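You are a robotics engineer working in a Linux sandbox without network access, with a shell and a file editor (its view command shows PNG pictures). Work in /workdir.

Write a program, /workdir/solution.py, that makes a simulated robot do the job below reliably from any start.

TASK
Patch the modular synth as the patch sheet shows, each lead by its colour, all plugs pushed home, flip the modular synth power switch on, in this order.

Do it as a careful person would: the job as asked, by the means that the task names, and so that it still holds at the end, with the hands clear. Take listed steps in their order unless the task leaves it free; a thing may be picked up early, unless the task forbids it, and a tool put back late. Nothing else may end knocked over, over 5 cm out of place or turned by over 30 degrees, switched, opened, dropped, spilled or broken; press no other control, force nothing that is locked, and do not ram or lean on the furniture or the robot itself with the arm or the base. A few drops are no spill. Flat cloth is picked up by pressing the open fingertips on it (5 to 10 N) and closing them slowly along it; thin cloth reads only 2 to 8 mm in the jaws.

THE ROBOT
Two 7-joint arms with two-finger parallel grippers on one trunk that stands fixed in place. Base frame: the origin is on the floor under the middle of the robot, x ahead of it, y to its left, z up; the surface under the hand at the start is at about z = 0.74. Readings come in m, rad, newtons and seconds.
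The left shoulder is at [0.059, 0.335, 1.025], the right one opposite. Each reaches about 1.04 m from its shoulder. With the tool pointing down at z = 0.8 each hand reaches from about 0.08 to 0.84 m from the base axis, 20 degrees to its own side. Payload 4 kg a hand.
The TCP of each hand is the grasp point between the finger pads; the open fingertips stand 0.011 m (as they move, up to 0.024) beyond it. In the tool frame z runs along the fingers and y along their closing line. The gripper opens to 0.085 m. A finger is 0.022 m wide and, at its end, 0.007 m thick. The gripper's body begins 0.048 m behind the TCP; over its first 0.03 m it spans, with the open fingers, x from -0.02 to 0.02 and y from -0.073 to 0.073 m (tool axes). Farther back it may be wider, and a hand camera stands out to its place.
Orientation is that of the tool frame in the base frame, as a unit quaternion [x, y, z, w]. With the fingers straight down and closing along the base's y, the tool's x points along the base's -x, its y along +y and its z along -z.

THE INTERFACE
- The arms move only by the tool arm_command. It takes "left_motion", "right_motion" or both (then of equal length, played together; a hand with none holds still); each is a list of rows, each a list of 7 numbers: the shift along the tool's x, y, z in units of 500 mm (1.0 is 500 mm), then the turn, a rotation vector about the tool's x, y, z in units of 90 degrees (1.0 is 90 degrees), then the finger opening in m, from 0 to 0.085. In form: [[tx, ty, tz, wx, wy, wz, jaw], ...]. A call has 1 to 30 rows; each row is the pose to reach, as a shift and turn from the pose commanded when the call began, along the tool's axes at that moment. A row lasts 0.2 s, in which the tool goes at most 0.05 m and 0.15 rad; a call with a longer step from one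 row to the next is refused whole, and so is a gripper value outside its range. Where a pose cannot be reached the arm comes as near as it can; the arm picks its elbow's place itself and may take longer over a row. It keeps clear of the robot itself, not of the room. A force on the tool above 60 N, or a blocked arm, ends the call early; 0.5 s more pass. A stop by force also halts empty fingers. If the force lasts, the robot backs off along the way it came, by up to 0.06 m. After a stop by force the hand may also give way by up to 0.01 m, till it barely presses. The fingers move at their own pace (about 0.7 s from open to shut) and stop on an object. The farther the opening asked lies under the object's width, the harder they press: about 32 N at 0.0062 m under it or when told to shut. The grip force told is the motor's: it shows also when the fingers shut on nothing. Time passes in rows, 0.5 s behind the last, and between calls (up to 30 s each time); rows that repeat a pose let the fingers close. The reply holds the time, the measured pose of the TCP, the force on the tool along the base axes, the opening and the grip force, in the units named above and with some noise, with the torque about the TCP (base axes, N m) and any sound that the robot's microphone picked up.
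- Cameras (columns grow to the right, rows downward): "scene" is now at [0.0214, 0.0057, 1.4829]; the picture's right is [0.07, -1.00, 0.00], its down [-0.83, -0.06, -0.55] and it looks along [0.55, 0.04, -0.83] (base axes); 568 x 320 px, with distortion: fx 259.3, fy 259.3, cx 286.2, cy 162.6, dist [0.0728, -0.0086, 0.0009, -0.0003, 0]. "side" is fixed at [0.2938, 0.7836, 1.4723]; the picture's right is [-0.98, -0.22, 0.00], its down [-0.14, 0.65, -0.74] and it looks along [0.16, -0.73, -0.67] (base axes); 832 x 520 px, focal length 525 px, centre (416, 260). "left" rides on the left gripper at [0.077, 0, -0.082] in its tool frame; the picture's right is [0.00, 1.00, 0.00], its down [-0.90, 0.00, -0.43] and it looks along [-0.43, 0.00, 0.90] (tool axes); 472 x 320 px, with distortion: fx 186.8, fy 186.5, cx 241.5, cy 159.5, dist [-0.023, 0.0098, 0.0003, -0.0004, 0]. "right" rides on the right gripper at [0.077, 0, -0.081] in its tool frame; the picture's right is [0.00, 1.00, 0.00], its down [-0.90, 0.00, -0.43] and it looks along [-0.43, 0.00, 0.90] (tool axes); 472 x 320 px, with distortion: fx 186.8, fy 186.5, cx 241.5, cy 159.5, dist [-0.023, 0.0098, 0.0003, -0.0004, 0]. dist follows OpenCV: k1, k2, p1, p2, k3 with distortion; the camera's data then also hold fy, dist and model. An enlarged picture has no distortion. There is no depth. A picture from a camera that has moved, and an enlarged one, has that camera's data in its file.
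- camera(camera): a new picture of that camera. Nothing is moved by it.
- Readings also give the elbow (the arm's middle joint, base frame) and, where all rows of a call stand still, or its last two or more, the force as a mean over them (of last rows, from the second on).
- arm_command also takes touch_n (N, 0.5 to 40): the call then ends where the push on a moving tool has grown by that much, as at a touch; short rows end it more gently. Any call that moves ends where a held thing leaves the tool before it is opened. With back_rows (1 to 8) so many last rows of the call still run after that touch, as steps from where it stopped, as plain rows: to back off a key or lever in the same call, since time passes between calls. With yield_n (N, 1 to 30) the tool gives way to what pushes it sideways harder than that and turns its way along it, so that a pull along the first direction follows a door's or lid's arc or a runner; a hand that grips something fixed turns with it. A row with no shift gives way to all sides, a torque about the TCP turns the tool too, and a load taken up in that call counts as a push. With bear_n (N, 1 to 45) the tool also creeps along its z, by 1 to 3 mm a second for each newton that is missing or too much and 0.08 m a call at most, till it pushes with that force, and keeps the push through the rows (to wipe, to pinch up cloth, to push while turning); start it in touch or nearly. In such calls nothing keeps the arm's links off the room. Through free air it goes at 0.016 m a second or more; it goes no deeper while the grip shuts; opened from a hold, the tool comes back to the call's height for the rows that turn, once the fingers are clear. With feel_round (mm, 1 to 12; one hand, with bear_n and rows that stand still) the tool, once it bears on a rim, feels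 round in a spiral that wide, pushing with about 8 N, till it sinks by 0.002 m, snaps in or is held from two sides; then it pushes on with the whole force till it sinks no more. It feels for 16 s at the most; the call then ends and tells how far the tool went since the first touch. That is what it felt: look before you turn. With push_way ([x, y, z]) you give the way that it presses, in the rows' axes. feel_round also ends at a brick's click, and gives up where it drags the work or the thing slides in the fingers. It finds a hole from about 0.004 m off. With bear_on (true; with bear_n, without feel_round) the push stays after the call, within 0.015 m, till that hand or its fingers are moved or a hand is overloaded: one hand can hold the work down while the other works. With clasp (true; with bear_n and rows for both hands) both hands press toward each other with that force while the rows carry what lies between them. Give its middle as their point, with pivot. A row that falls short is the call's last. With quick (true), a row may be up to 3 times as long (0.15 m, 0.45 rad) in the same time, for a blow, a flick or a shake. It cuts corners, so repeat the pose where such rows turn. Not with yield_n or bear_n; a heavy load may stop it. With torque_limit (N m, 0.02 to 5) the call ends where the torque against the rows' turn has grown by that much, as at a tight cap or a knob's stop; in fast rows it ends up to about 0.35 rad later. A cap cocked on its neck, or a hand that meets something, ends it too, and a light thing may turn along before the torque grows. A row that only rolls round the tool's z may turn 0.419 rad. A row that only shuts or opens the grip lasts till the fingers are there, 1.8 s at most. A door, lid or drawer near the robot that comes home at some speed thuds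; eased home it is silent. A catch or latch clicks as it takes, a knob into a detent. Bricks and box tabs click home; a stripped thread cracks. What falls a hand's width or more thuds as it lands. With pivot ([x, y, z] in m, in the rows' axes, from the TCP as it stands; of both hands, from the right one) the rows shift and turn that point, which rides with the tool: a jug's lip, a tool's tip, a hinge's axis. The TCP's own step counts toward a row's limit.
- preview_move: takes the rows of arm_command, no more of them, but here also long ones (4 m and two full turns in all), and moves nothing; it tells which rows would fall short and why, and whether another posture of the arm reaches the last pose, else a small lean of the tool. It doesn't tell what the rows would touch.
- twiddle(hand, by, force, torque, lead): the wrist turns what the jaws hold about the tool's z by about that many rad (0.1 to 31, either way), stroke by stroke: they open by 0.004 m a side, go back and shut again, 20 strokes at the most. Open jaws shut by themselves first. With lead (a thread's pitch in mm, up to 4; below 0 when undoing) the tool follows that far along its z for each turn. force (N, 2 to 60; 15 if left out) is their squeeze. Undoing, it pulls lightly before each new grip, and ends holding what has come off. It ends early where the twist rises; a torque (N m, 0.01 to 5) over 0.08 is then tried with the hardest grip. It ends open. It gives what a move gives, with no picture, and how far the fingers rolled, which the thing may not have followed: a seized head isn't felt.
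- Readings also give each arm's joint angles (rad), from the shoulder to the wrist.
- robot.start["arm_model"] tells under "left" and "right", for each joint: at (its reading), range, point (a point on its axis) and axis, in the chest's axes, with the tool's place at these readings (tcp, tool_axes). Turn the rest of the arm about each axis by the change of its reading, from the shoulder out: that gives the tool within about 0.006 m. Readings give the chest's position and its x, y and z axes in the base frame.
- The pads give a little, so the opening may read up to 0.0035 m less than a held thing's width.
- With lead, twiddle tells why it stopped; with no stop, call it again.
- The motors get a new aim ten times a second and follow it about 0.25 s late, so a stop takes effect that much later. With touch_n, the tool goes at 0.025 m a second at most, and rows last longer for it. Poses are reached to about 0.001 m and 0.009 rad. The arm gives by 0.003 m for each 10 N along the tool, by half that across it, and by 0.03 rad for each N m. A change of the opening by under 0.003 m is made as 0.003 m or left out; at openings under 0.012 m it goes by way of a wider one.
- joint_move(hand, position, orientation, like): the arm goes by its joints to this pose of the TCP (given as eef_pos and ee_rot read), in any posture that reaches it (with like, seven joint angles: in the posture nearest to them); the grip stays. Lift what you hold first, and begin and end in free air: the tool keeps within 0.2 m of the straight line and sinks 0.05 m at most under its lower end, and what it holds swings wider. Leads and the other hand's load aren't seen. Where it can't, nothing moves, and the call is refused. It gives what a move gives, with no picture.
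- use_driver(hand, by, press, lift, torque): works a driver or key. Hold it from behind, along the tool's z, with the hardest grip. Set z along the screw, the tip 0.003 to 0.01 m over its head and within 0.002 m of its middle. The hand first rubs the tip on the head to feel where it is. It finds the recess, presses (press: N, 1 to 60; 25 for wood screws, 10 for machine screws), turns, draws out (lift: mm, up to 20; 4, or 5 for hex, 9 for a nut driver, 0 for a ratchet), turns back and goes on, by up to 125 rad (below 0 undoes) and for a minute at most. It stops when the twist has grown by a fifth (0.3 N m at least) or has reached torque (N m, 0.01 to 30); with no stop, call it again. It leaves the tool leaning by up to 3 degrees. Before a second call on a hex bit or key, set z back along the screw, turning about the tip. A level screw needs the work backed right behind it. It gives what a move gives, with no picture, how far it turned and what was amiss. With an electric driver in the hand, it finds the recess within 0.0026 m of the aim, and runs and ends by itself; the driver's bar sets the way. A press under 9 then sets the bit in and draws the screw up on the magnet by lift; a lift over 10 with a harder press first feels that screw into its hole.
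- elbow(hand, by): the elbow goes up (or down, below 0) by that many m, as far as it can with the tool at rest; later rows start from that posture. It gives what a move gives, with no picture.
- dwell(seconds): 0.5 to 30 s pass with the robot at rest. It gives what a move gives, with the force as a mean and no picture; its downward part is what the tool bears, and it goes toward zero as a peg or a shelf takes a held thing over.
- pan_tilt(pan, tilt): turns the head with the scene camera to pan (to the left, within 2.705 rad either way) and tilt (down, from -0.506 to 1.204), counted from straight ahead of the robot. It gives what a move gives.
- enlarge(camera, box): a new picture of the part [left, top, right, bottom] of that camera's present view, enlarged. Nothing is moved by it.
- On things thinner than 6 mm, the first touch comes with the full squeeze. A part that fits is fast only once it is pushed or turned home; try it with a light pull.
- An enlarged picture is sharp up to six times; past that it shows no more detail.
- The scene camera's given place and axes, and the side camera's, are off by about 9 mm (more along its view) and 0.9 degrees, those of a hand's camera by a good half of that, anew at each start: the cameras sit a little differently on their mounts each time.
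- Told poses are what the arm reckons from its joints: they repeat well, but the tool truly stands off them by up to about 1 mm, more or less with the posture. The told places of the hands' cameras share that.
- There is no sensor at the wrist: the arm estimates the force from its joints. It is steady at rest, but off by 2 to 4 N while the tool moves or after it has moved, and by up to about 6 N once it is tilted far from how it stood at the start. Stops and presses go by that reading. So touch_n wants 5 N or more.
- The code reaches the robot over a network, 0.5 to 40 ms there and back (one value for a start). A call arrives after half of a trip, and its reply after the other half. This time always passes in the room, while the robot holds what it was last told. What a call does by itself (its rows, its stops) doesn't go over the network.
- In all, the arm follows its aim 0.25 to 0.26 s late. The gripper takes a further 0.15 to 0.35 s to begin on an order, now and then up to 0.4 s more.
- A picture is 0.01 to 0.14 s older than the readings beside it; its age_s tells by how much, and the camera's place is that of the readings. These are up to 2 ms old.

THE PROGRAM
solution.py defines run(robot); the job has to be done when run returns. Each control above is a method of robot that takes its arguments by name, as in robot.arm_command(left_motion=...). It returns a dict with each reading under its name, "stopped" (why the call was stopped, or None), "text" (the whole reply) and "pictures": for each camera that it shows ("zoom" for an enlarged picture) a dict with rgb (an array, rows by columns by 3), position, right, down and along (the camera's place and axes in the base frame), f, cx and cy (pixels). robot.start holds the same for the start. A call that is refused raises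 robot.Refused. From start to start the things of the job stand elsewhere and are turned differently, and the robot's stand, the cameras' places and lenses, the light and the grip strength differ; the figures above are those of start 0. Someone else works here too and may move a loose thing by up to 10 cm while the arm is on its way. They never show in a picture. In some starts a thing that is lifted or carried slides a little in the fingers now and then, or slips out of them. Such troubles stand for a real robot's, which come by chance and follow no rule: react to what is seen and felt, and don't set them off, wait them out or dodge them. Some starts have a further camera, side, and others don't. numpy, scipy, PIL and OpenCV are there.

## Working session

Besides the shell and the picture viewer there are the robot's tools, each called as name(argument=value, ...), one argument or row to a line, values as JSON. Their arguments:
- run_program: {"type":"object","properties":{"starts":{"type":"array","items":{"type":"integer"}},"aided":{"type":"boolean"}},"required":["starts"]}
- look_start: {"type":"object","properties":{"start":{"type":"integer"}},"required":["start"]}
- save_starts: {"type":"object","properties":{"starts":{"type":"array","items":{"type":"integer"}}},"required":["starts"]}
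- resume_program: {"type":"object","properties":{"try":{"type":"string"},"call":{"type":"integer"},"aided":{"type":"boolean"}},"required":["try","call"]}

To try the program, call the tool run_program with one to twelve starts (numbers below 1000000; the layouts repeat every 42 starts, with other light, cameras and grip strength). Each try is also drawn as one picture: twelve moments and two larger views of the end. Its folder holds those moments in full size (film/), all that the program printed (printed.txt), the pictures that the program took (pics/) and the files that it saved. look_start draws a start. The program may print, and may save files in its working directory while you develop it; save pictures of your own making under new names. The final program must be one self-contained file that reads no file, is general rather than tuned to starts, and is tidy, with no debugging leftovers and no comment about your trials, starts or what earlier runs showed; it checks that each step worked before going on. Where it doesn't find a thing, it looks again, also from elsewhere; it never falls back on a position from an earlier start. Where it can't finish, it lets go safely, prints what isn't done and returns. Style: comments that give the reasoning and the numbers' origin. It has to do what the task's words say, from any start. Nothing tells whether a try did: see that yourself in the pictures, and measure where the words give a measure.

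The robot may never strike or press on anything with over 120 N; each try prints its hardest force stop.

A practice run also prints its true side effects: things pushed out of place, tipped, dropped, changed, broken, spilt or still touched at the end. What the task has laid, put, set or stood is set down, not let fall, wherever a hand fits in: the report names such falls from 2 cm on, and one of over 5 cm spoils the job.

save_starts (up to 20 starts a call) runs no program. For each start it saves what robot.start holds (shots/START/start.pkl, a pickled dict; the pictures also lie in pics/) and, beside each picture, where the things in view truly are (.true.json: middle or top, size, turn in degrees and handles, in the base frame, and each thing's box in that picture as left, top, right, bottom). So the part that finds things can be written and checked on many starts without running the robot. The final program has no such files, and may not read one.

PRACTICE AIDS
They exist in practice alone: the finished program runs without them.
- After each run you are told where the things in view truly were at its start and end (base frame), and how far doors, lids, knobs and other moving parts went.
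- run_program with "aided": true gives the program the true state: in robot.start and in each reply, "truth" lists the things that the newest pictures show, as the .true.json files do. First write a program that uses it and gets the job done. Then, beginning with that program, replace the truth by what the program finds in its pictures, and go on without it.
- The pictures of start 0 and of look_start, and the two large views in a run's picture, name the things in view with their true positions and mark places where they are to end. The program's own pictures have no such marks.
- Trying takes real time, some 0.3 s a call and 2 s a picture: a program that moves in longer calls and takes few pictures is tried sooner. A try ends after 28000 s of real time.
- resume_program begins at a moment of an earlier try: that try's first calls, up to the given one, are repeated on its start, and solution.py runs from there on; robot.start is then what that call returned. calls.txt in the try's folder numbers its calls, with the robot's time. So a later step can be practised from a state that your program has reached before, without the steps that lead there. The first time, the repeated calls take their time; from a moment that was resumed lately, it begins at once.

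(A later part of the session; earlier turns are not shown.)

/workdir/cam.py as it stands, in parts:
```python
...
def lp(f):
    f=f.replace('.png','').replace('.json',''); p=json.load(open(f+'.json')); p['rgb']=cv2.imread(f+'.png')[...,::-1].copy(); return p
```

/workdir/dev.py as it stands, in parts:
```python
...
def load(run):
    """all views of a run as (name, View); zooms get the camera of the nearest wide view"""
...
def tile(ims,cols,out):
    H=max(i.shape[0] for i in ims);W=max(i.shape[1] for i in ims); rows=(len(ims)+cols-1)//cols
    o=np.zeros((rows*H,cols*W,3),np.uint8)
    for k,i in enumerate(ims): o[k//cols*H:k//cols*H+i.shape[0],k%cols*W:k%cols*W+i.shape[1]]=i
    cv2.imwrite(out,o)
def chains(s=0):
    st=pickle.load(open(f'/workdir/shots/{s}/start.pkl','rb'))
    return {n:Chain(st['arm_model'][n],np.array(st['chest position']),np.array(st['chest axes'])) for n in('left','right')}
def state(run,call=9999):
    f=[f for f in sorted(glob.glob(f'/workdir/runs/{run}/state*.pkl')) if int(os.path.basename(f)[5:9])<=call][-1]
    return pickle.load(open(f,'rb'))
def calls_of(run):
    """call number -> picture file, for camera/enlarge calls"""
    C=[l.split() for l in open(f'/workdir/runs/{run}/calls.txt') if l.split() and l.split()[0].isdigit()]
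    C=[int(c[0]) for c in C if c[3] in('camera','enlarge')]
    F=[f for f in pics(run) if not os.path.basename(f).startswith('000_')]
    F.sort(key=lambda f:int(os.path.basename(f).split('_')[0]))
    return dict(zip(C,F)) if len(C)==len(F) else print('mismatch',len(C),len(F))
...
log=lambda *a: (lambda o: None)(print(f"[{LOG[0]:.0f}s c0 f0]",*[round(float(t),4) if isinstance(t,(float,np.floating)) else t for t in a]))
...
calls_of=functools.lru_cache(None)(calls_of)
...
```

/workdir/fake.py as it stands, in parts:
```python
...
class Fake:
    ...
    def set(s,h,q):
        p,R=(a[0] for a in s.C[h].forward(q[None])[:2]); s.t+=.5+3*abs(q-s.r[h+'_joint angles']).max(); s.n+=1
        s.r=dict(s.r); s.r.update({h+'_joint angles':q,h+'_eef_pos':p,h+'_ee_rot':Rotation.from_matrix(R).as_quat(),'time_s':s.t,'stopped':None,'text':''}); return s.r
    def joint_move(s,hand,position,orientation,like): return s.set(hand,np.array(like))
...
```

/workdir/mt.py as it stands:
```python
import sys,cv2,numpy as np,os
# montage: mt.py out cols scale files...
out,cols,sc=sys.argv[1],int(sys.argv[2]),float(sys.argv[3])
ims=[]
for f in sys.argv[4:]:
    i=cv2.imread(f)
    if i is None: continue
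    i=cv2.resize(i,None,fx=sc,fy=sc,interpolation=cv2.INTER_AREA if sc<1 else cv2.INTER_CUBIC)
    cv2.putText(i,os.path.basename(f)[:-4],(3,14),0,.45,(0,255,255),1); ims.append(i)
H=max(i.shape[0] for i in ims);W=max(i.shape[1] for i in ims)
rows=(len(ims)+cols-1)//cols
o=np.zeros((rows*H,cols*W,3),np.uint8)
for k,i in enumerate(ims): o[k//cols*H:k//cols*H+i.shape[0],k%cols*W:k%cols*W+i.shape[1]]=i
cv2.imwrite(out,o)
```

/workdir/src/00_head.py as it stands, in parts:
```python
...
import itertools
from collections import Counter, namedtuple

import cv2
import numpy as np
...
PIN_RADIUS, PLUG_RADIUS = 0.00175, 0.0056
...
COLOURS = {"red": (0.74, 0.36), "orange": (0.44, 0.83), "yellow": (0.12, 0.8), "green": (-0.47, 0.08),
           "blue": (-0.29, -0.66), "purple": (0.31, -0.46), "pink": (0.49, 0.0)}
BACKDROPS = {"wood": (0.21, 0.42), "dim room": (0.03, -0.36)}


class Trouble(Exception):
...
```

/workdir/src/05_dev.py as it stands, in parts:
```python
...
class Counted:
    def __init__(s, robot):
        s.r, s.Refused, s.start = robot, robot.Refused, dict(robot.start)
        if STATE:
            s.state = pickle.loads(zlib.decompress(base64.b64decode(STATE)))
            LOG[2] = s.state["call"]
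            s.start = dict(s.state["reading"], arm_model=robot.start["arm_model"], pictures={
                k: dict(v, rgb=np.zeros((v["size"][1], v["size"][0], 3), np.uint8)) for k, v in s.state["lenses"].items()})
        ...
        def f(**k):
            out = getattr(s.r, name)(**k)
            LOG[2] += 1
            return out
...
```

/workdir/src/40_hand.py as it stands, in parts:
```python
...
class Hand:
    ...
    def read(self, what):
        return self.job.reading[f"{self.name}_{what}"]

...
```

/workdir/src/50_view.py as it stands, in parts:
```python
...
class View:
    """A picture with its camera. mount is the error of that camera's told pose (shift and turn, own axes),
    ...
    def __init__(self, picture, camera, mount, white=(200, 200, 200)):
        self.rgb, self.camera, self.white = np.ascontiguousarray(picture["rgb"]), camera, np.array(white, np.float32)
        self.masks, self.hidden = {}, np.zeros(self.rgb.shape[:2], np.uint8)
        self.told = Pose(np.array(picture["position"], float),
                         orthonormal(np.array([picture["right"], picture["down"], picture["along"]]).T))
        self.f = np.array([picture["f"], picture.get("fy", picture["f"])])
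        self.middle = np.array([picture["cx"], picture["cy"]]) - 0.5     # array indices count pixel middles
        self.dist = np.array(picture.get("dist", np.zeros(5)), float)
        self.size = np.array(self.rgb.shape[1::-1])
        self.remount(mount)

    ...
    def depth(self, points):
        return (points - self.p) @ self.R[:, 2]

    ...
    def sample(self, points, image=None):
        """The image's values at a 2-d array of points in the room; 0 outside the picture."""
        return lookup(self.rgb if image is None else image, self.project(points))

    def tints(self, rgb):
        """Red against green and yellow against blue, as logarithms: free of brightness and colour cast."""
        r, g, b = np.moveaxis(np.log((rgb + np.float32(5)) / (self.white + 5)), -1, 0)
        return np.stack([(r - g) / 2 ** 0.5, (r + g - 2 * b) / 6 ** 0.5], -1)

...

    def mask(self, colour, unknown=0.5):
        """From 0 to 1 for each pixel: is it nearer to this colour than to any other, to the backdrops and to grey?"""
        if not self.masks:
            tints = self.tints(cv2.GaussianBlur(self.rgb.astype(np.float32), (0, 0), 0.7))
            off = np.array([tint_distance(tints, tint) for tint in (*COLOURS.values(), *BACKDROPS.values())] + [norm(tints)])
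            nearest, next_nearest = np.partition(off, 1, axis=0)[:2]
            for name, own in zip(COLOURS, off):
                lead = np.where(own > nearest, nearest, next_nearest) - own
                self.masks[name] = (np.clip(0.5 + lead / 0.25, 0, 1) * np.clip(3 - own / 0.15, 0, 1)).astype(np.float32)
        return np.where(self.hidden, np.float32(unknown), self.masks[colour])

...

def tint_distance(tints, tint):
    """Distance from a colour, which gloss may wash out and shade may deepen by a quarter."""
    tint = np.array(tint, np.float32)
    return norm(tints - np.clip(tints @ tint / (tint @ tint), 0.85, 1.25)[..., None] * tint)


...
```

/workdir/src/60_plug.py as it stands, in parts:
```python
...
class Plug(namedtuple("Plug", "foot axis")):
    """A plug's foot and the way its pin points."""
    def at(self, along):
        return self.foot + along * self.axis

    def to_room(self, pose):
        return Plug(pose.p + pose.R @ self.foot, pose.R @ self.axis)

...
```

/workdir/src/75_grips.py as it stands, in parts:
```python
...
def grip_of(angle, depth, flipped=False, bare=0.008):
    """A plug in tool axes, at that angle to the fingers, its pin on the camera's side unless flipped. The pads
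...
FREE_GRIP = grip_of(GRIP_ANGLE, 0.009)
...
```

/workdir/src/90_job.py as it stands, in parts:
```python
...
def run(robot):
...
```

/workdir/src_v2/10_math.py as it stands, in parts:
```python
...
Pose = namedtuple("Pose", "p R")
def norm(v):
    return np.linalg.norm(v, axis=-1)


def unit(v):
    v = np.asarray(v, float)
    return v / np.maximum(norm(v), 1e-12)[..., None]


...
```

View /workdir/v/a.png

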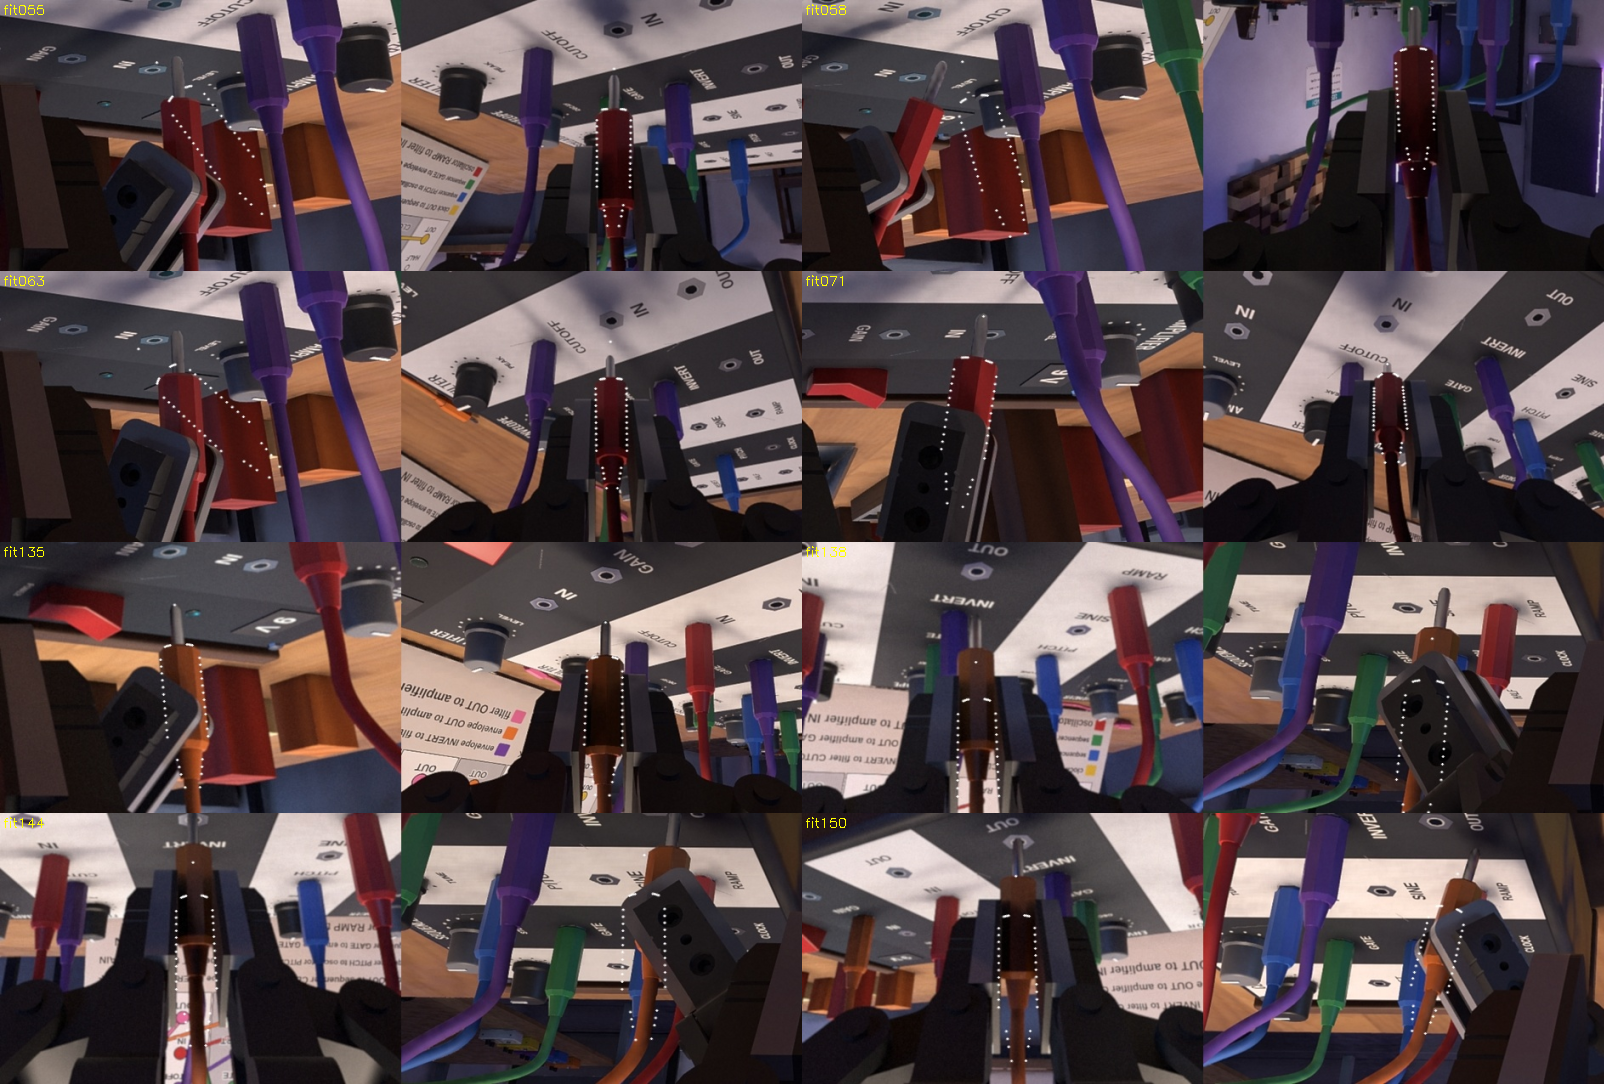

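```bash
cd /workdir; grep "c\(4[7-9][0-9]\|5[0-4][0-9]\|7[5-9][0-9]\|10[7-9][0-9]\|11[0-6][0-9]\) " runs/023_start11/log.txt | grep -v "push\|synth\|registered" | cut -c1-150; echo; grep "c\(6[6-9][0-9]\|9[9][0-9]\|10[0-9][0-9]\) " runs/023_start20/log.txt | grep -v "synth\|registered\|push" | cut -c1-170
```

```text
[573s c471 f54] in_hand right 1.0236 [ 6.7541 -1.0983 37.4129] 42.1554 -0.001 [27, 38] ['left'] 0.4466 0.0111
[573s c471 f55] height [ 0.4292 -0.1468  9.0027] [ 0.0088 -0.0143 -0.9999]
[580s c475 f55] HEARD : snap
[584s c478 f55] second left [ 0.4992 -0.8665  0.    ] [ 0.1   -0.135  0.09 ]
[593s c487 f55] in_hand left 0.9437 [ 9.6783  0.1374 36.8161] 39.8259 -0.0003 [27, 8] ['left'] 2.3318 0.0118
[593s c487 f56] align [ 0.5781 -1.8385 15.789 ] [ 0.0135 -0.0162 -0.9998]
[596s c491 f56] in_hand left 0.9654 [ 9.1241 -0.1319 36.609 ] 39.3105 -0.014 [33, 11] ['left'] 1.0991 0.0118
[596s c491 f57] height [ 0.1664 -0.914  12.5408] [-0.0014 -0.017  -0.9999]
[614s c492 f57] felt None
[614s c494 f57] in_hand left 0.8478 [10.508   0.4522 33.852 ] 43.9828 0.0049 [27, 13] ['left'] 0.9149 0.0111
[614s c494 f58] height [-5.1946 -3.1805 12.0342] [-0.0276  0.065  -0.9975]
[615s c495 f58] TROUBLE the pin does not find the jack
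[619s c499 f58] second left [ 1.     -0.0007  0.    ] [ 0.1   -0.105  0.09 ]
[628s c508 f58] in_hand left 0.3447 [ 4.7576  0.2449 31.4831] 46.97 0.0055 [17, 0] [] 6.446 0.0111
[628s c508 f59] align [ 1.8275 -0.1997 21.4059] [-0.0528  0.0004 -0.9986]
[630s c511 f59] in_hand left 0.3209 [ 4.7545 -0.1419 32.1055] 45.0395 0.003 [15, 0] [] 7.1074 0.0111
[630s c511 f60] align [-0.2467  0.3173  5.7156] [ 0.001  -0.0005 -1.    ]
[632s c515 f60] in_hand left 0.3157 [-7.29    0.5731 13.734 ] 38.695 -0.0031 [8, 2] ['left'] 10.595 0.0111
[632s c515 f61] height [-0.1611  0.0793 18.7153] [ 0.001  -0.0031 -1.    ]
[650s c516 f61] felt None
[650s c518 f61] in_hand left 0.4044 [ 3.552  -0.3346 27.4053] 39.6443 0.0088 [17, 3] [] 5.2381 0.0111
[650s c518 f62] height [ 0.4007  0.5112 22.3047] [ 0.1344  0.0204 -0.9907]
[651s c519 f62] TROUBLE the pin does not find the jack
[654s c523 f62] second left [ 0.9656 -0.26    0.    ] [ 0.1   -0.105  0.09 ]
[661s c530 f62] in_hand left 0.6522 [14.0968 -0.7227 31.0698] 53.7854 0.0037 [38, 10] ['left', 'right'] 0.3454 0.0111
[661s c530 f63] align [-8.7489  2.5852  6.469 ] [-0.2341  0.0533 -0.9708]
[663s c533 f63] in_hand left 0.6036 [14.2372 -0.8211 30.9972] 53.7022 0.0047 [27, 8] ['left', 'right'] 0.3682 0.0111
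[663s c533 f64] align [-0.4992  0.3014  4.9396] [-0.0021  0.0072 -1.    ]
[665s c537 f64] in_hand left 0.5728 [14.3461 -0.8987 31.0108] 54.5541 0.0031 [26, 9] ['left', 'right'] 0.3598 0.0111
[665s c537 f65] height [-0.0148  0.146  12.1908] [-0.0174 -0.0014 -0.9998]
[672s c538 f65] felt stopped in row 5 (left hand): it sank and bears again, or is held from two sides; the commanded pose is now the measured one
[672s c540 f65] in_hand left 0.7099 [14.3565 -0.6752 31.166 ] 54.2806 0.0028 [19, 13] [] 0.8891 0.0111
[672s c540 f66] height [-0.0383  0.2832  4.4944] [-0.0019 -0.0087 -1.    ]
[679s c544 f66] HEARD : snap
[686s c549 f66] ===== pink
[686s c549 f66] TROUBLE the left hand has no clear way
[924s c752 f102] HEARD : snap
[927s c755 f102] second left [ 1.    -0.001  0.   ] [ 0.158 -0.105  0.09 ]
[937s c764 f102] in_hand left 0.2356 [-15.6122   1.6957  23.7103] 30.9793 -0.016 [8, 0] ['left', 'right'] 9.8791 0.0111
[937s c764 f103] align [-0.6212 -0.7626 15.7636] [-0.0022 -0.0005 -1.    ]
[939s c768 f103] in_hand left 0.2371 [ 1.6346 -0.4846 24.3244] 34.1013 0.0071 [9, 2] ['right'] 1.4492 0.0111
[939s c768 f104] height [ 0.4181  0.0222 11.663 ] [ 0.0042  0.0006 -1.    ]
[951s c769 f104] felt None
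[951s c771 f104] in_hand left 0.1784 [10.555  -0.6031 32.2117] 36.6277 0.0064 [9, 3] ['left'] 5.7402 0.0111
[951s c771 f105] height [-5.992   9.4488 11.5539] [ 0.0043 -0.0106 -0.9999]
[952s c772 f105] TROUBLE the pin does not find the jack
[956s c776 f105] second left [ 1.     -0.0011  0.    ] [ 0.158 -0.105  0.09 ]
[961s c783 f105] in_hand left 0.216 [-2.9496  0.5172 27.8462] 44.4069 0.0151 [9, 0] ['left', 'right'] 4.5627 0.0111
[961s c783 f106] align [-1.1126  0.9149 15.6888] [-0.0003  0.0027 -1.    ]
[964s c787 f106] in_hand left 0.1684 [ 8.5867 -0.6738 34.5114] 34.2323 0.0054 [1, 0] ['left'] 10.5978 0.0111
[964s c787 f107] height [ 0.8899 -0.4175 11.3883] [-0.0003  0.002  -1.    ]
[977s c788 f107] felt None
[977s c790 f107] in_hand left 0.1765 [-6.935   0.4926 23.8369] 40.2367 0.0137 [7, 0] ['left'] 9.5838 0.0111
[977s c790 f108] height [-5.6964 10.0411 11.443 ] [ 0.0046 -0.0159 -0.9999]
[979s c791 f108] TROUBLE the pin does not find the jack
[982s c795 f108] second left [ 1.     -0.0011  0.    ] [ 0.158 -0.105  0.09 ]
[1337s c1070 f142] in_hand right 0.8215 [ 9.0537 -0.7825 31.1672] 41.6784 0.0232 [20, 31] ['left', 'right'] 0.4198 0.0115
[1337s c1070 f143] height [ 0.9952 -1.3235  9.753 ] [-0.0297  0.0426 -0.9987]
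[1344s c1074 f143] HEARD : snap
[1347s c1077 f143] second left [ 0.8656 -0.5008  0.    ] [ 0.216 -0.105  0.09 ]
[1354s c1085 f143] in_hand left 0.716 [ 7.7917 -0.2342 39.1642] 59.2655 -0.0214 [31, 10] [] 1.3033 0.0111
[1354s c1085 f144] align [-12.9542  -0.1851  15.2894] [-0.283   0.0133 -0.959 ]
[1356s c1088 f144] in_hand left 0.7148 [10.5011 -0.2231 34.9514] 62.3487 -0.0288 [31, 14] [] 0.7466 0.0111
[1356s c1088 f145] align [-5.3375  2.6385  5.5109] [-0.0497  0.0183 -0.9986]
[1358s c1091 f145] in_hand left 0.7436 [11.8885 -0.5295 34.3427] 63.3859 -0.025 [32, 7] [] 0.7062 0.0111
[1358s c1091 f146] align [-0.8641  1.3627  4.1993] [-0.0154  0.0148 -0.9998]
[1360s c1095 f146] in_hand left 0.6175 [10.46   -0.3171 35.1362] 50.2052 -0.0223 [24, 12] [] 1.0656 0.0111
[1360s c1095 f147] height [ 0.0836 -0.6207  8.2491] [ 0.1965 -0.1159 -0.9736]
[1378s c1096 f147] felt None
[1378s c1098 f147] in_hand left 0.6822 [ 6.9119 -1.026  35.9341] 41.9766 -0.0292 [17, 10] ['left'] 1.1273 0.0111
[1378s c1098 f148] height [-1.0901 -6.1631  7.7372] [ 0.3319 -0.1989 -0.9221]
[1379s c1099 f148] TROUBLE the pin does not find the jack
[1383s c1103 f148] second left [ 0.8654 -0.5011  0.    ] [ 0.216 -0.105  0.09 ]
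[1391s c1111 f148] in_hand left 0.7235 [ 8.3691 -0.762  35.1739] 44.3103 -0.0378 [30, 15] ['left'] 0.7767 0.0111
[1391s c1111 f149] align [-3.2045  1.3315 14.973 ] [-0.0361  0.0181 -0.9992]
[1393s c1114 f149] in_hand left 0.7563 [ 5.1835 -0.1821 39.4188] 35.5888 -0.0226 [30, 9] ['left', 'right'] 0.474 0.0111
[1393s c1114 f150] align [ 6.117  -3.5828  4.9635] [ 0.1307 -0.0705 -0.9889]
[1394s c1117 f150] in_hand left 0.7339 [ 4.8725 -0.5087 41.2554] 30.5181 -0.0191 [25, 8] ['left', 'right'] 0.7617 0.0111
[1394s c1117 f151] align [ 2.9138 -1.1743  3.8184] [ 0.0798 -0.0429 -0.9959]
[1396s c1120 f151] in_hand left 0.7242 [ 4.7706  0.0955 40.2626] 29.8922 -0.0152 [32, 7] ['left', 'right'] 0.614 0.0111
[1396s c1120 f152] align [0.033  0.4232 6.0881] [ 0.0104 -0.0015 -0.9999]
[1398s c1124 f152] in_hand left 0.7497 [ 3.884   0.007  40.9293] 28.636 -0.0049 [28, 6] [] 1.4127 0.0111
[1398s c1124 f153] height [ 0.3741 -0.1416  7.3221] [ 0.0245 -0.0055 -0.9997]
[1412s c1136 f153] standing (4, 2) [-0.0358  0.8449  7.0938] [('left', 0.9, 4), ('right', 0.82, 6)] [16, 4]
[1417s c1140 f153] shoulder 0.0022
[1441s c1159 f153] standing (4, 2) [1.2045 1.8492 3.3888] [('right', 1.04, 2), ('left', 0.76, -1)] [37, 12]
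[1441s c1159 f153] TROUBLE the plug does not go home

[798s c663 f77] bring right 0.539 [0.4945 0.8692 0.    ] [ 0.044 -0.105  0.09 ]
[798s c667 f77] in_hand right 0.6492 [ 0.167   0.0065 45.9939] 30.6458 -0.0233 [22, 23] [] 1.0793 0.0113
[798s c667 f78] align [ 5.3488 10.4282 14.2679] [ 0.1001  0.1274 -0.9868]
[800s c670 f78] in_hand right 0.5899 [ 4.5594 -2.7567 43.4183] 39.1803 -0.1227 [11, 11] ['right'] 5.8356 0.0113
[800s c670 f79] align [0.3045 0.3015 5.5779] [ 0.0039 -0.0006 -1.    ]
[802s c674 f79] in_hand right 0.6263 [ 2.3762  0.8452 44.2799] 35.2832 -0.011 [14, 11] [] 5.9011 0.0113
[802s c674 f80] height [0.435  0.0426 9.6122] [-0.0026  0.0048 -1.    ]
[822s c691 f80] standing (5, 1) None
[826s c693 f80] HEARD : thud
[826s c693 f80] STOPPED stopped (left hand): the held thing left the tool; the commanded pose is now the measured one
[826s c693 f80] TROUBLE the left arm was stopped (stopped (left hand): the held thing left the tool; the commanded pose is now the measured one)
[1189s c990 f116] in_hand right 0.532 [ 9.5818  0.7642 36.9119] 38.5629 0.0055 [2, 33] ['left', 'right'] 0.4637 0.0113
[1189s c990 f117] align [-1.5582 -0.802  16.3557] [ 0.0015  0.0132 -0.9999]
[1192s c994 f117] in_hand right 0.4649 [ 9.722   0.2334 37.7432] 37.5004 -0.0063 [2, 33] ['right'] 5.8385 0.0113
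[1192s c994 f118] height [ 1.153  -0.3475  8.5798] [ 0.0182 -0.0138 -0.9997]
[1201s c1000 f118] HEARD : snap
[1218s c1013 f118] standing (1, 2) [-1.782   0.5023  1.3902] [('scene', 1.2, -2), ('left', 1.2, -2), ('right', 1.2, -1)] [40, 40, 2]
[1218s c1013 f118] standing (1, 1) [-1.7807 -0.8291  0.8866] [('left', 1.2, -2)] [40]
[1218s c1013 f118] standing (2, 0) [-0.5045 -1.8262 -0.4483] [('scene', 1.05, 0), ('left', 1.03, 1), ('right', 0.84, -1)] [15, 25, 21]
[1218s c1013 f118] standing (0, 2) [ 1.9445  0.0082 -1.3856] [('right', 1.2, -2), ('left', 1.17, -2), ('scene', 1.03, -2)] [38, 13, 23]
[1218s c1013 f118] standing (2, 2) [-0.3485 -3.0775  1.0048] [('left', 1.19, -1), ('right', 1.03, -1), ('scene', 0.65, -2)] [29, 22, 9]
[1218s c1013 f118] standing (1, 0) [-0.2069 -2.7122 -0.4913] [('left', 1.2, -2), ('right', 0.74, -2)] [36, 19]
[1218s c1016 f118] standing (4, 0) [ 0.4994 -3.452   0.5622] [('right', 0.99, -1), ('scene', 0.66, -2)] [34, 19]
[1218s c1016 f118] standing (3, 1) [ 0.3914 -0.5345 -1.6439] [('right', 1.02, 3), ('scene', 0.74, -1)] [30, 26]
[1218s c1016 f118] standing (5, 1) [-0.0367  0.3168  0.1951] [('left', 1.18, -2), ('scene', 0.92, 0), ('right', 0.75, -1)] [27, 17, 0]
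[1218s c1016 f118] standing (4, 2) [ 2.2829 -1.3705 -1.5536] [('left', 1.2, -2), ('right', 1.13, -2), ('scene', 1.07, -1)] [4, 35, 39]
[1218s c1016 f118] standing (3, 0) [ 1.7742 -0.9782 15.8519] [('right', 0.8, 11)] [17]
[1218s c1016 f118] STRUCK (3, 0) 0.0159
[1218s c1016 f118] standing (5, 0) [ 1.8598 -1.208   0.7972] [('scene', 1.08, 0), ('right', 0.85, -1)] [32, 34]
[1218s c1016 f118] standing (3, 2) [ 0.6389 -1.8286  0.353 ] [('left', 1.16, -1), ('right', 0.95, -1), ('scene', 0.69, 0)] [15, 20, 22]
[1218s c1016 f118] standing (4, 1) [ 2.9421 -0.6911 -3.4499] [('scene', 1.14, -2), ('right', 1.07, -2)] [40, 35]
[1218s c1016 f118] ===== green
[1218s c1019 f118] standing (3, 0) [ 1.8245 -1.005  15.0016] [('right', 0.8, 12)] [16]
[1231s c1024 f118] shoulder 0.0029
[1264s c1048 f118] standing (3, 0) [-0.1935 -1.0198  0.2893] [('right', 1.11, -2), ('scene', 0.61, -1)] [35, 16]
[1270s c1056 f118] standing (1, 2) [-1.4707 -0.0445  1.0847] [('scene', 1.2, -2), ('left', 1.2, -2), ('right', 1.2, -2)] [39, 40, 2]
[1270s c1056 f118] standing (1, 1) [-1.6377 -0.3214  1.9795] [('left', 1.2, -2), ('scene', 0.85, 0)] [40, 32]
[1270s c1056 f118] standing (2, 0) [-2.3993 -4.5918 -0.7724] [('left', 1.07, 0), ('scene', 0.84, -2), ('right', 0.7, -1)] [31, 3, 12]
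[1270s c1056 f118] standing (0, 2) [ 0.7565 -0.5645 -1.6808] [('right', 1.2, 0), ('left', 1.18, -1), ('scene', 1.03, -2)] [26, 13, 29]
[1270s c1056 f118] standing (2, 2) [ 2.0365 -0.955  -2.453 ] [('left', 1.13, -2), ('right', 0.99, -1), ('scene', 0.69, -2)] [11, 36, 22]
[1270s c1056 f118] standing (1, 0) [ 0.125  -2.9057 -0.7377] [('left', 1.2, -2), ('right', 0.75, -2)] [36, 22]
[1270s c1059 f118] standing (4, 0) [ 1.7701 -1.1283 -1.7169] [('right', 1.07, -1)] [35]
[1270s c1059 f118] standing (3, 1) [ 0.5107 -0.455  -1.6442] [('right', 1.09, 2), ('scene', 0.8, -2)] [29, 25]
[1270s c1059 f118] standing (5, 1) [ 0.02    0.1234 -0.2214] [('left', 1.09, -2), ('scene', 0.8, 1), ('right', 0.79, -1)] [22, 24, 3]
[1270s c1059 f118] standing (4, 2) [ 0.0342 -1.254  -0.287 ] [('left', 1.2, -2), ('right', 1.11, -2), ('scene', 1.09, -2)] [20, 9, 39]
[1270s c1059 f118] standing (3, 0) [ 0.3838 -0.2523 -0.8326] [('scene', 0.71, -2), ('right', 0.69, 8)] [16, 18]
[1270s c1059 f118] standing (5, 0) [ 0.3828 -0.3711  6.0979] [('scene', 1.01, 2), ('right', 0.77, 5)] [32, 13]
[1270s c1059 f118] STRUCK (5, 0) 0.0061
[1270s c1059 f118] standing (3, 2) [ 0.9184 -0.3011 -0.2349] [('left', 1.15, 1), ('right', 0.97, -1), ('scene', 0.82, -1)] [16, 17, 27]
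[1270s c1059 f118] standing (4, 1) [ 3.4187 -0.8064 -3.6131] [('right', 1.14, -2), ('scene', 1.13, -2)] [28, 39]
[1270s c1059 f118] ===== pink
[1270s c1062 f118] standing (5, 0) [ 0.9308 -0.6311  8.9125] [('scene', 1.02, 3), ('right', 0.76, 5)] [33, 18]
[1283s c1067 f118] shoulder 0.0032
[1312s c1089 f118] standing (5, 0) [ 1.9129 -0.7728 -1.6192] [('scene', 1.09, 3), ('right', 1.02, 1)] [28, 32]
[1318s c1097 f118] standing (1, 2) [-1.5147 -0.0848  0.9635] [('scene', 1.2, -2), ('left', 1.2, -2), ('right', 1.2, -2)] [40, 40, 3]
[1318s c1097 f118] standing (1, 1) [-1.7883 -0.2516  1.9058] [('left', 1.2, -2), ('scene', 0.85, -2)] [40, 31]
[1318s c1097 f118] standing (2, 0) [-2.0577 -3.8431 -1.037 ] [('left', 1.06, 0), ('scene', 0.83, -2), ('right', 0.73, 0)] [32, 4, 16]
[1318s c1097 f118] standing (0, 2) [ 2.5231 -1.1912 -1.5287] [('right', 1.2, -2), ('left', 1.17, -1), ('scene', 1.03, -2)] [30, 12, 24]
[1318s c1097 f118] standing (2, 2) [ 2.3204 -0.959  -2.2281] [('left', 1.14, -2), ('right', 1.04, -2), ('scene', 0.62, -2)] [11, 37, 22]
[1318s c1097 f118] standing (1, 0) [-0.1128 -2.4931 -0.4586] [('left', 1.2, -2), ('right', 0.75, -2)] [34, 20]
```

```bash
cd /workdir; r=runs/023_start11; s=runs/023_start20; python mt.py v/a.png 2 0.85 $r/fit056.jpg $r/fit057.jpg $r/fit059.jpg $r/fit103.jpg $r/fit144.jpg $r/fit147.jpg $s/fit078.jpg $s/fit080.jpg
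```

```text
(no output)
```

View /workdir/v/a.png

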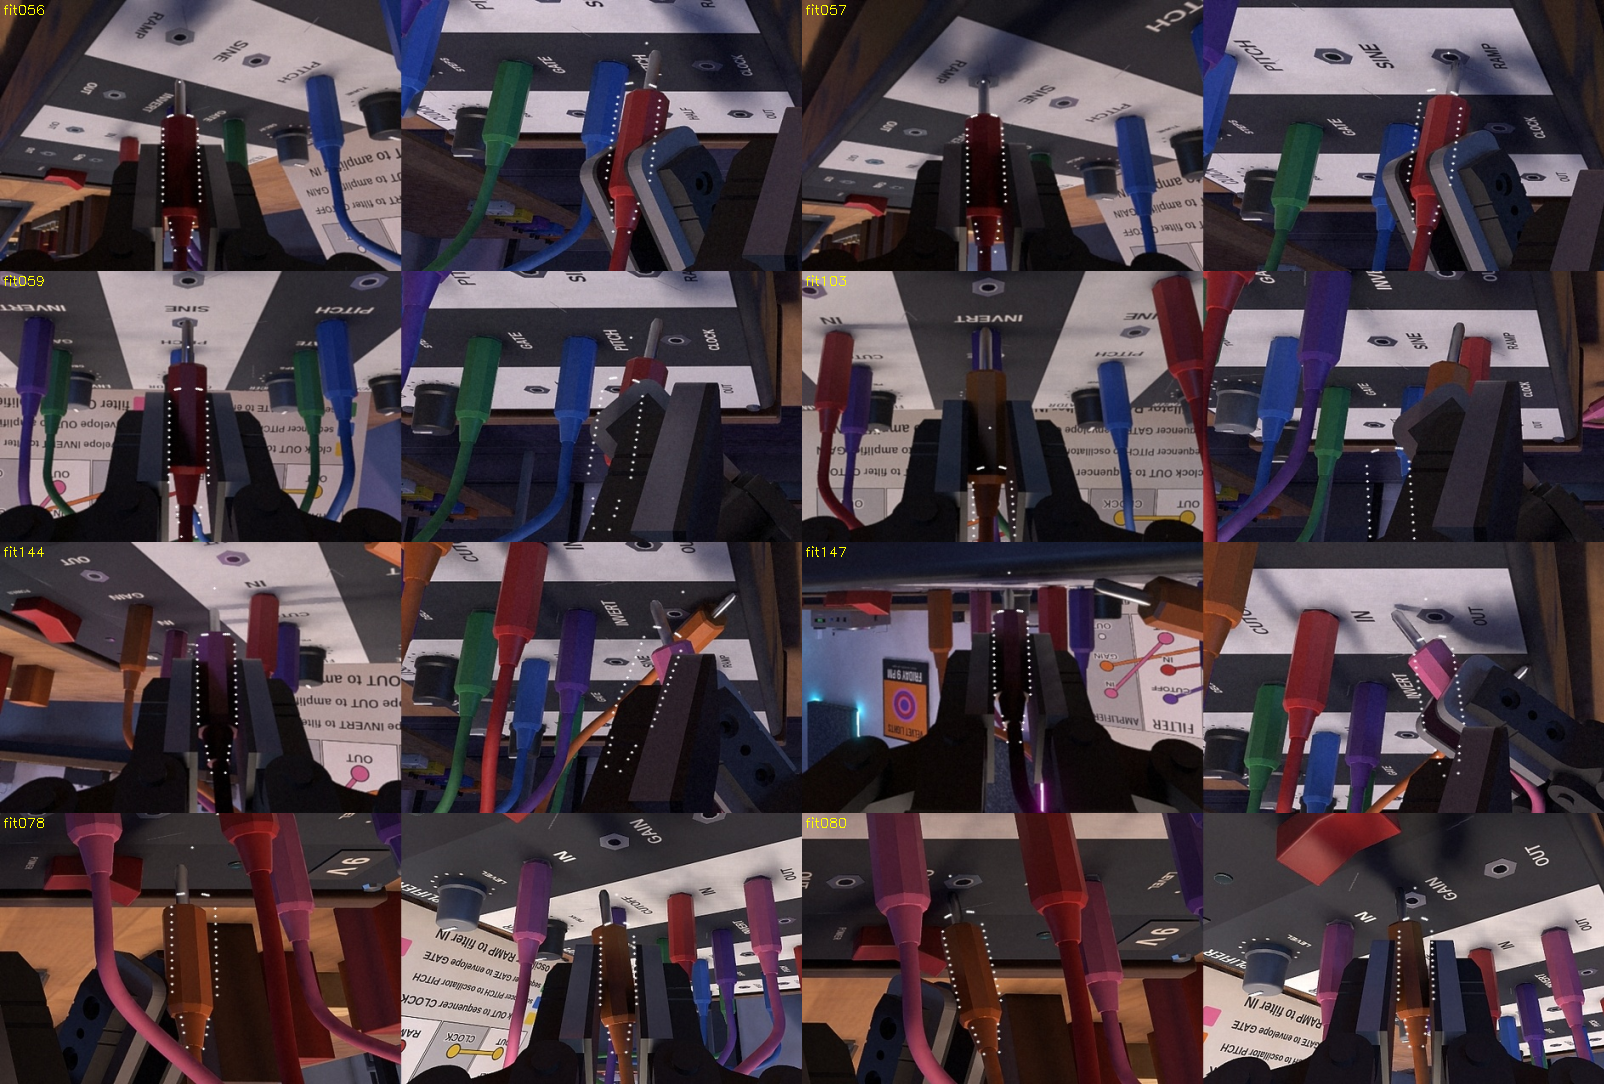

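```bash
cd /workdir; export OMP_NUM_THREADS=1; cp -r src src_v3; cat > cases.py <<'E'
from dev import *
import re
def nums(s): return [float(x) for x in re.findall(r'-?\d+\.?\d*(?:e[-+]?\d+)?',s)]
def seats(s):
    st=pickle.load(open(f'/workdir/shots/{s}/start.pkl','rb')); out={}
    for n in('left','right'):
        v=View(st['pictures'][n],n,np.zeros(6)); P=Pose(np.array(st[n+'_eef_pos']),Rotation.from_quat(st[n+'_ee_rot']).as_matrix())
        out[n]=Pose((v.p-P.p)@P.R,P.R.T@v.R)
    return out
def parse(run):
    s=int(run.split('start')[1]); seat=seats(s); C=calls_of(run); out=[]; colour=None; reg={}; was={}; holder=None; catcher=None
    for l in open(f'/workdir/runs/{run}/log.txt'):
        m=re.match(r'\[\d+s c(\d+) f(\d+)\] (\S+) ?(.*)',l)
        if not m: continue
        c,k,rest=int(m[1]),m[3],m[4]
        if k=='=====': colour=rest.strip(); was={}
        elif k=='pick':
            holder=rest.split()[0]; a=nums(rest[rest.rindex('['):]); was[holder]=tuple(grip_of(np.arccos(a[2]),PLUG_RADIUS-0.001,a[0]<0)); catcher=None
        elif k=='catch': catcher=rest.split()[0]; holder={'left':'right','right':'left'}[catcher]; was[catcher]=tuple(FREE_GRIP)
        elif k=='let': holder={'left':'right','right':'left'}[rest.split()[1]]; catcher=None
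        elif k=='registered':
            n=nums(rest); reg[rest.split()[0]]=np.array(n[:6])*1e-3*(n[6]>0.3)
        elif k in('bring','second'): reg={}
        elif k=='in_hand':
            h=rest.split()[0]; br=re.findall(r'\[([^\]]*)\]',rest); foot=np.array(nums(br[0]))*1e-3; agree=nums(br[1]); a=nums(rest.split(']')[1].split('[')[0])
            calls=list(range(c-len(agree)+1,c+1)); st=state(run,c); P=[lp(C[x]) for x in calls]
            scene=[p['rgb'].shape[1]==568 for p in P]
            cams=[h,'scene'][:len(P)] if any(scene) or len(P)==1 else ['left','right']
            side=not any(scene) and len(P)==2
            own=View(P[cams.index(h)],h,np.zeros(6)).told; R=own.R@seat[h].R.T; pose=(own.p-R@seat[h].p,R)
            old=(foot,unit([np.sin(np.radians(a[0])),a[1],np.cos(np.radians(a[0]))]))
            out.append(dict(run=run,call=c,kind='hand',side=side,hand=h,colour=colour,pose=pose,old=old,was=was.get(h,tuple(FREE_GRIP)),agree=agree,
                views=[(C[x],n,st['mounts'][n]+(reg.get(n,0) if side else 0),st['whites'][n]) for x,n in zip(calls,cams)]))
            if max(agree)>=16: was[h]=old
            if not side and catcher is None: holder=h
        elif k=='in_air':
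            br=re.findall(r'\[([^\]]*)\]',rest); agree=nums(br[2]); st=state(run,c)
            calls=list(range(c-len(agree)+1,c+1))
            if holder is None or not all(x in C for x in calls): continue
            other={'left':'right','right':'left'}[holder]
            cams=['scene',holder,other] if len(calls)==3 else ['scene',other]
            out.append(dict(run=run,call=c,kind='air',colour=colour,old=(np.array(nums(br[0])),np.array(nums(br[1]))),agree=agree,
                views=[(C[x],n,st['mounts'][n],st['whites'][n]) for x,n in zip(calls,cams)]))
    return out
def views_of(case): return [View(lp(f),n,m,w) for f,n,m,w in case['views']]
def old_of(case): return Plug(*case['old']).to_room(Pose(*case['pose'])) if case['kind']=='hand' else Plug(*case['old'])
if __name__=='__main__':
    A=[c for s in(0,3,8,11,20,29) for c in parse(f'023_start{s}')]
    pickle.dump(A,open('cases023.pkl','wb')); print(len(A),Counter((c['kind'],c.get('side')) for c in A))
E
python cases.py; cat > t31.py <<'E'
from cases import *
A=pickle.load(open('cases023.pkl','rb')); D={}
for c in A:
    if min(c['agree'])<12 or len(c['agree'])<2: continue
    p=old_of(c)
    for v,ag in zip(views_of(c),c['agree']):
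        if ag<20: continue
        aside=unit(np.cross(p.axis,p.foot-v.p))
        ts=np.linspace(-0.002,-0.028,8) if c['kind']=='air' or v.camera==c['hand'] else np.linspace(-0.002,-0.005,3)
        pts=p.at(ts[:,None,None])+np.linspace(-.0035,.0035,5)[:,None]*aside
        rgb=v.sample(pts,cv2.GaussianBlur(v.rgb.astype(np.float32),(0,0),1.2)).reshape(-1,3)
        D.setdefault(c['colour'],[]).append(np.c_[v.tints(rgb),rgb.max(1)/v.white.max()])
pickle.dump(D,open('v/tints.pkl','wb'))
BGR=dict(red=(0,0,255),orange=(0,140,255),yellow=(0,220,220),green=(0,180,0),blue=(255,80,0),purple=(170,0,120),pink=(200,120,255))
ims=[]
for lo,hi in((0,.15),(.15,.35),(.35,9)):
    im=np.full((560,560,3),255,np.uint8); f=lambda t:(int(280+t[0]*200),int(280-t[1]*200))
    for g in np.arange(-1,1.1,.5): cv2.line(im,f((g,-2)),f((g,2)),(200,)*3); cv2.line(im,f((-2,g)),f((2,g)),(200,)*3)
    for k,d in D.items():
        d=np.vstack(d); d=d[(d[:,2]>lo)&(d[:,2]<=hi)]
        for t in d: cv2.circle(im,f(t),0,BGR[k],-1)
    for t in [*COLOURS.values(),*BACKDROPS.values()]: cv2.circle(im,f(t),5,(0,0,0),1)
    ims.append(im)
tile(ims,3,'v/a.png')
E
python t31.py
```

```text
918 Counter({('air', None): 414, ('hand', True): 298, ('hand', False): 206})
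```

View /workdir/v/a.png

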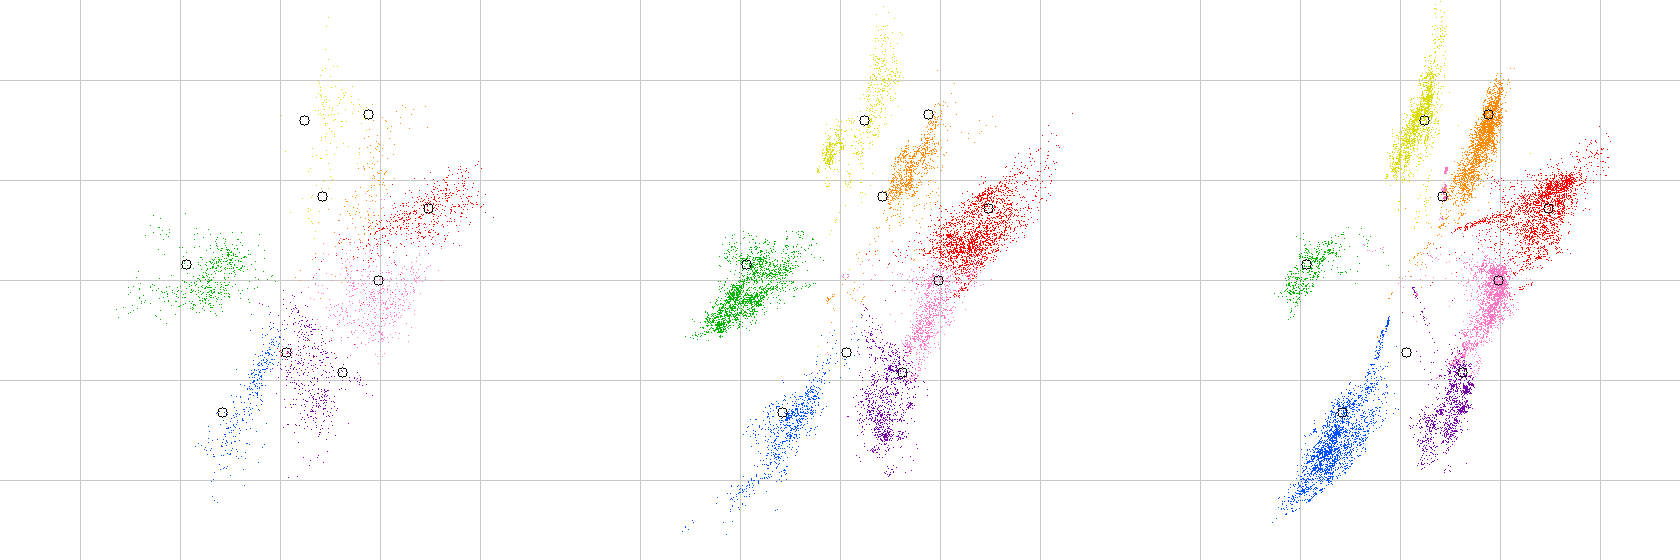

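```bash
cd /workdir; export OMP_NUM_THREADS=1
python - <<'E'
s=open('src/00_head.py').read()
s=s.replace('''BACKDROPS = {"wood": (0.21, 0.42), "dim room": (0.03, -0.36)}
''','''BACKDROPS = {"wood": (0.21, 0.42), "dim room": (0.03, -0.36)}
WARMER = np.array([0.38, 0.92])     # the way a tint shifts from the room's bluish light to the lamp's
''')
open('src/00_head.py','w').write(s)

s=open('src/50_view.py').read()
a=s.index("    def mask(self, colour"); b=s.index("def tint_distance")
s=s[:a]+'''    @cached_property
    def smooth(self):
        return cv2.GaussianBlur(self.rgb.astype(np.float32), (0, 0), 0.7)

    @cached_property
    def masks(self):
        """For each colour, from 0 to 1 at each pixel: is it nearer to that than to any other, to the backdrops and to grey?"""
        tints = self.tints(self.smooth)
        off = np.array([tint_distance(tints, tint) for tint in (*COLOURS.values(), *BACKDROPS.values())] + [norm(tints)])
        nearest, next_nearest = np.partition(off, 1, axis=0)[:2]
        leads = np.where(off > nearest, nearest, next_nearest) - off
        return dict(zip(COLOURS, (np.clip(0.5 + leads / 0.25, 0, 1) * np.clip(3 - off / 0.15, 0, 1)).astype(np.float32)))

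    def likeness(self, colour):
        """The mask, and at 0.7 what may be that colour in another light: upright faces get less of the warm lamp
        than the panel does, so that pink passes for purple and orange for wood. In the dark all tints fade."""
        tint, dim = np.array(COLOURS[colour]), 5 / (self.smooth.mean(-1, keepdims=True) + 5)
        spread = 0.06 ** 2 * np.eye(2) + 0.2 ** 2 * np.outer(WARMER, WARMER) + 0.15 ** 2 * np.outer(tint, tint)
        off = self.tints(self.smooth) / (1 - 0.9 * dim) - (tint - 0.1 * WARMER)
        off = np.sqrt((off @ np.linalg.inv(spread) * off).sum(-1)) / (1 + 2 * dim[..., 0])
        return np.maximum(self.masks[colour], 0.7 * np.clip(2.2 - 0.7 * off, 0, 1)).astype(np.float32)

    @cached_property
    def shades(self):
        """Logarithms of the colours, with brightness counting for a third: facets and shadows differ mostly in that."""
        logs = np.log(self.rgb + np.float32(12))
        return logs - 0.65 * logs.mean(-1, keepdims=True)

    def grain(self, blur):
        """The edges at that blur (pixels): their normals as vectors of the doubled angle, of length 1 where they are plain."""
        smooth = cv2.GaussianBlur(self.shades, (0, 0), blur)
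        down, right = np.gradient(smooth * 2.5 * blur, axis=(0, 1))     # so scaled, a step reads as its height
        doubled = np.stack([(right * right - down * down).sum(-1), (2 * right * down).sum(-1)], -1)
        return (doubled / (norm(doubled)[..., None] + 0.15 ** 2)).astype(np.float32)

    def scale(self, point):
        """Pixels a metre."""
        return self.f[0] / max(self.depth(point), 0.05)


'''+s[b:]
s=s.replace("        self.masks, self.hidden = {}, np.zeros(self.rgb.shape[:2], np.uint8)\n","        self.hidden = np.zeros(self.rgb.shape[:2], np.float32)\n")
open('src/50_view.py','w').write(s)
s=open('src/00_head.py').read()
s=s.replace("from collections import Counter, namedtuple\n","from collections import Counter, namedtuple\nfrom functools import cached_property\n")
open('src/00_head.py','w').write(s)
E
cat > t32.py <<'E'
from cases import *
A=pickle.load(open('cases023.pkl','rb'))
ims=[]
for run,call in((0,472),(3,776),(11,487),(11,764),(20,667),(29,495),(3,610),(11,1085)):
    c=[c for c in A if c['run']==f'023_start{run}' and c['call']==call][0]
    for v in views_of(c):
        g=v.grain(max(.8,0.0005*v.scale(old_of(c).foot)))
        hsv=np.stack([(np.arctan2(g[...,1],g[...,0])%(2*np.pi))*90/np.pi,np.full(g.shape[:2],255),norm(g)*255],-1).astype(np.uint8)
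        im=np.hstack([v.rgb[...,::-1],cv2.cvtColor((v.likeness(c['colour'])*255).astype(np.uint8),cv2.COLOR_GRAY2BGR),cv2.cvtColor(hsv,cv2.COLOR_HSV2BGR)])
        ims.append(cv2.resize(im,(840,180),interpolation=cv2.INTER_AREA))
tile(ims,2,'v/a.png')
E
python t32.py
```

```text
(no output)
```

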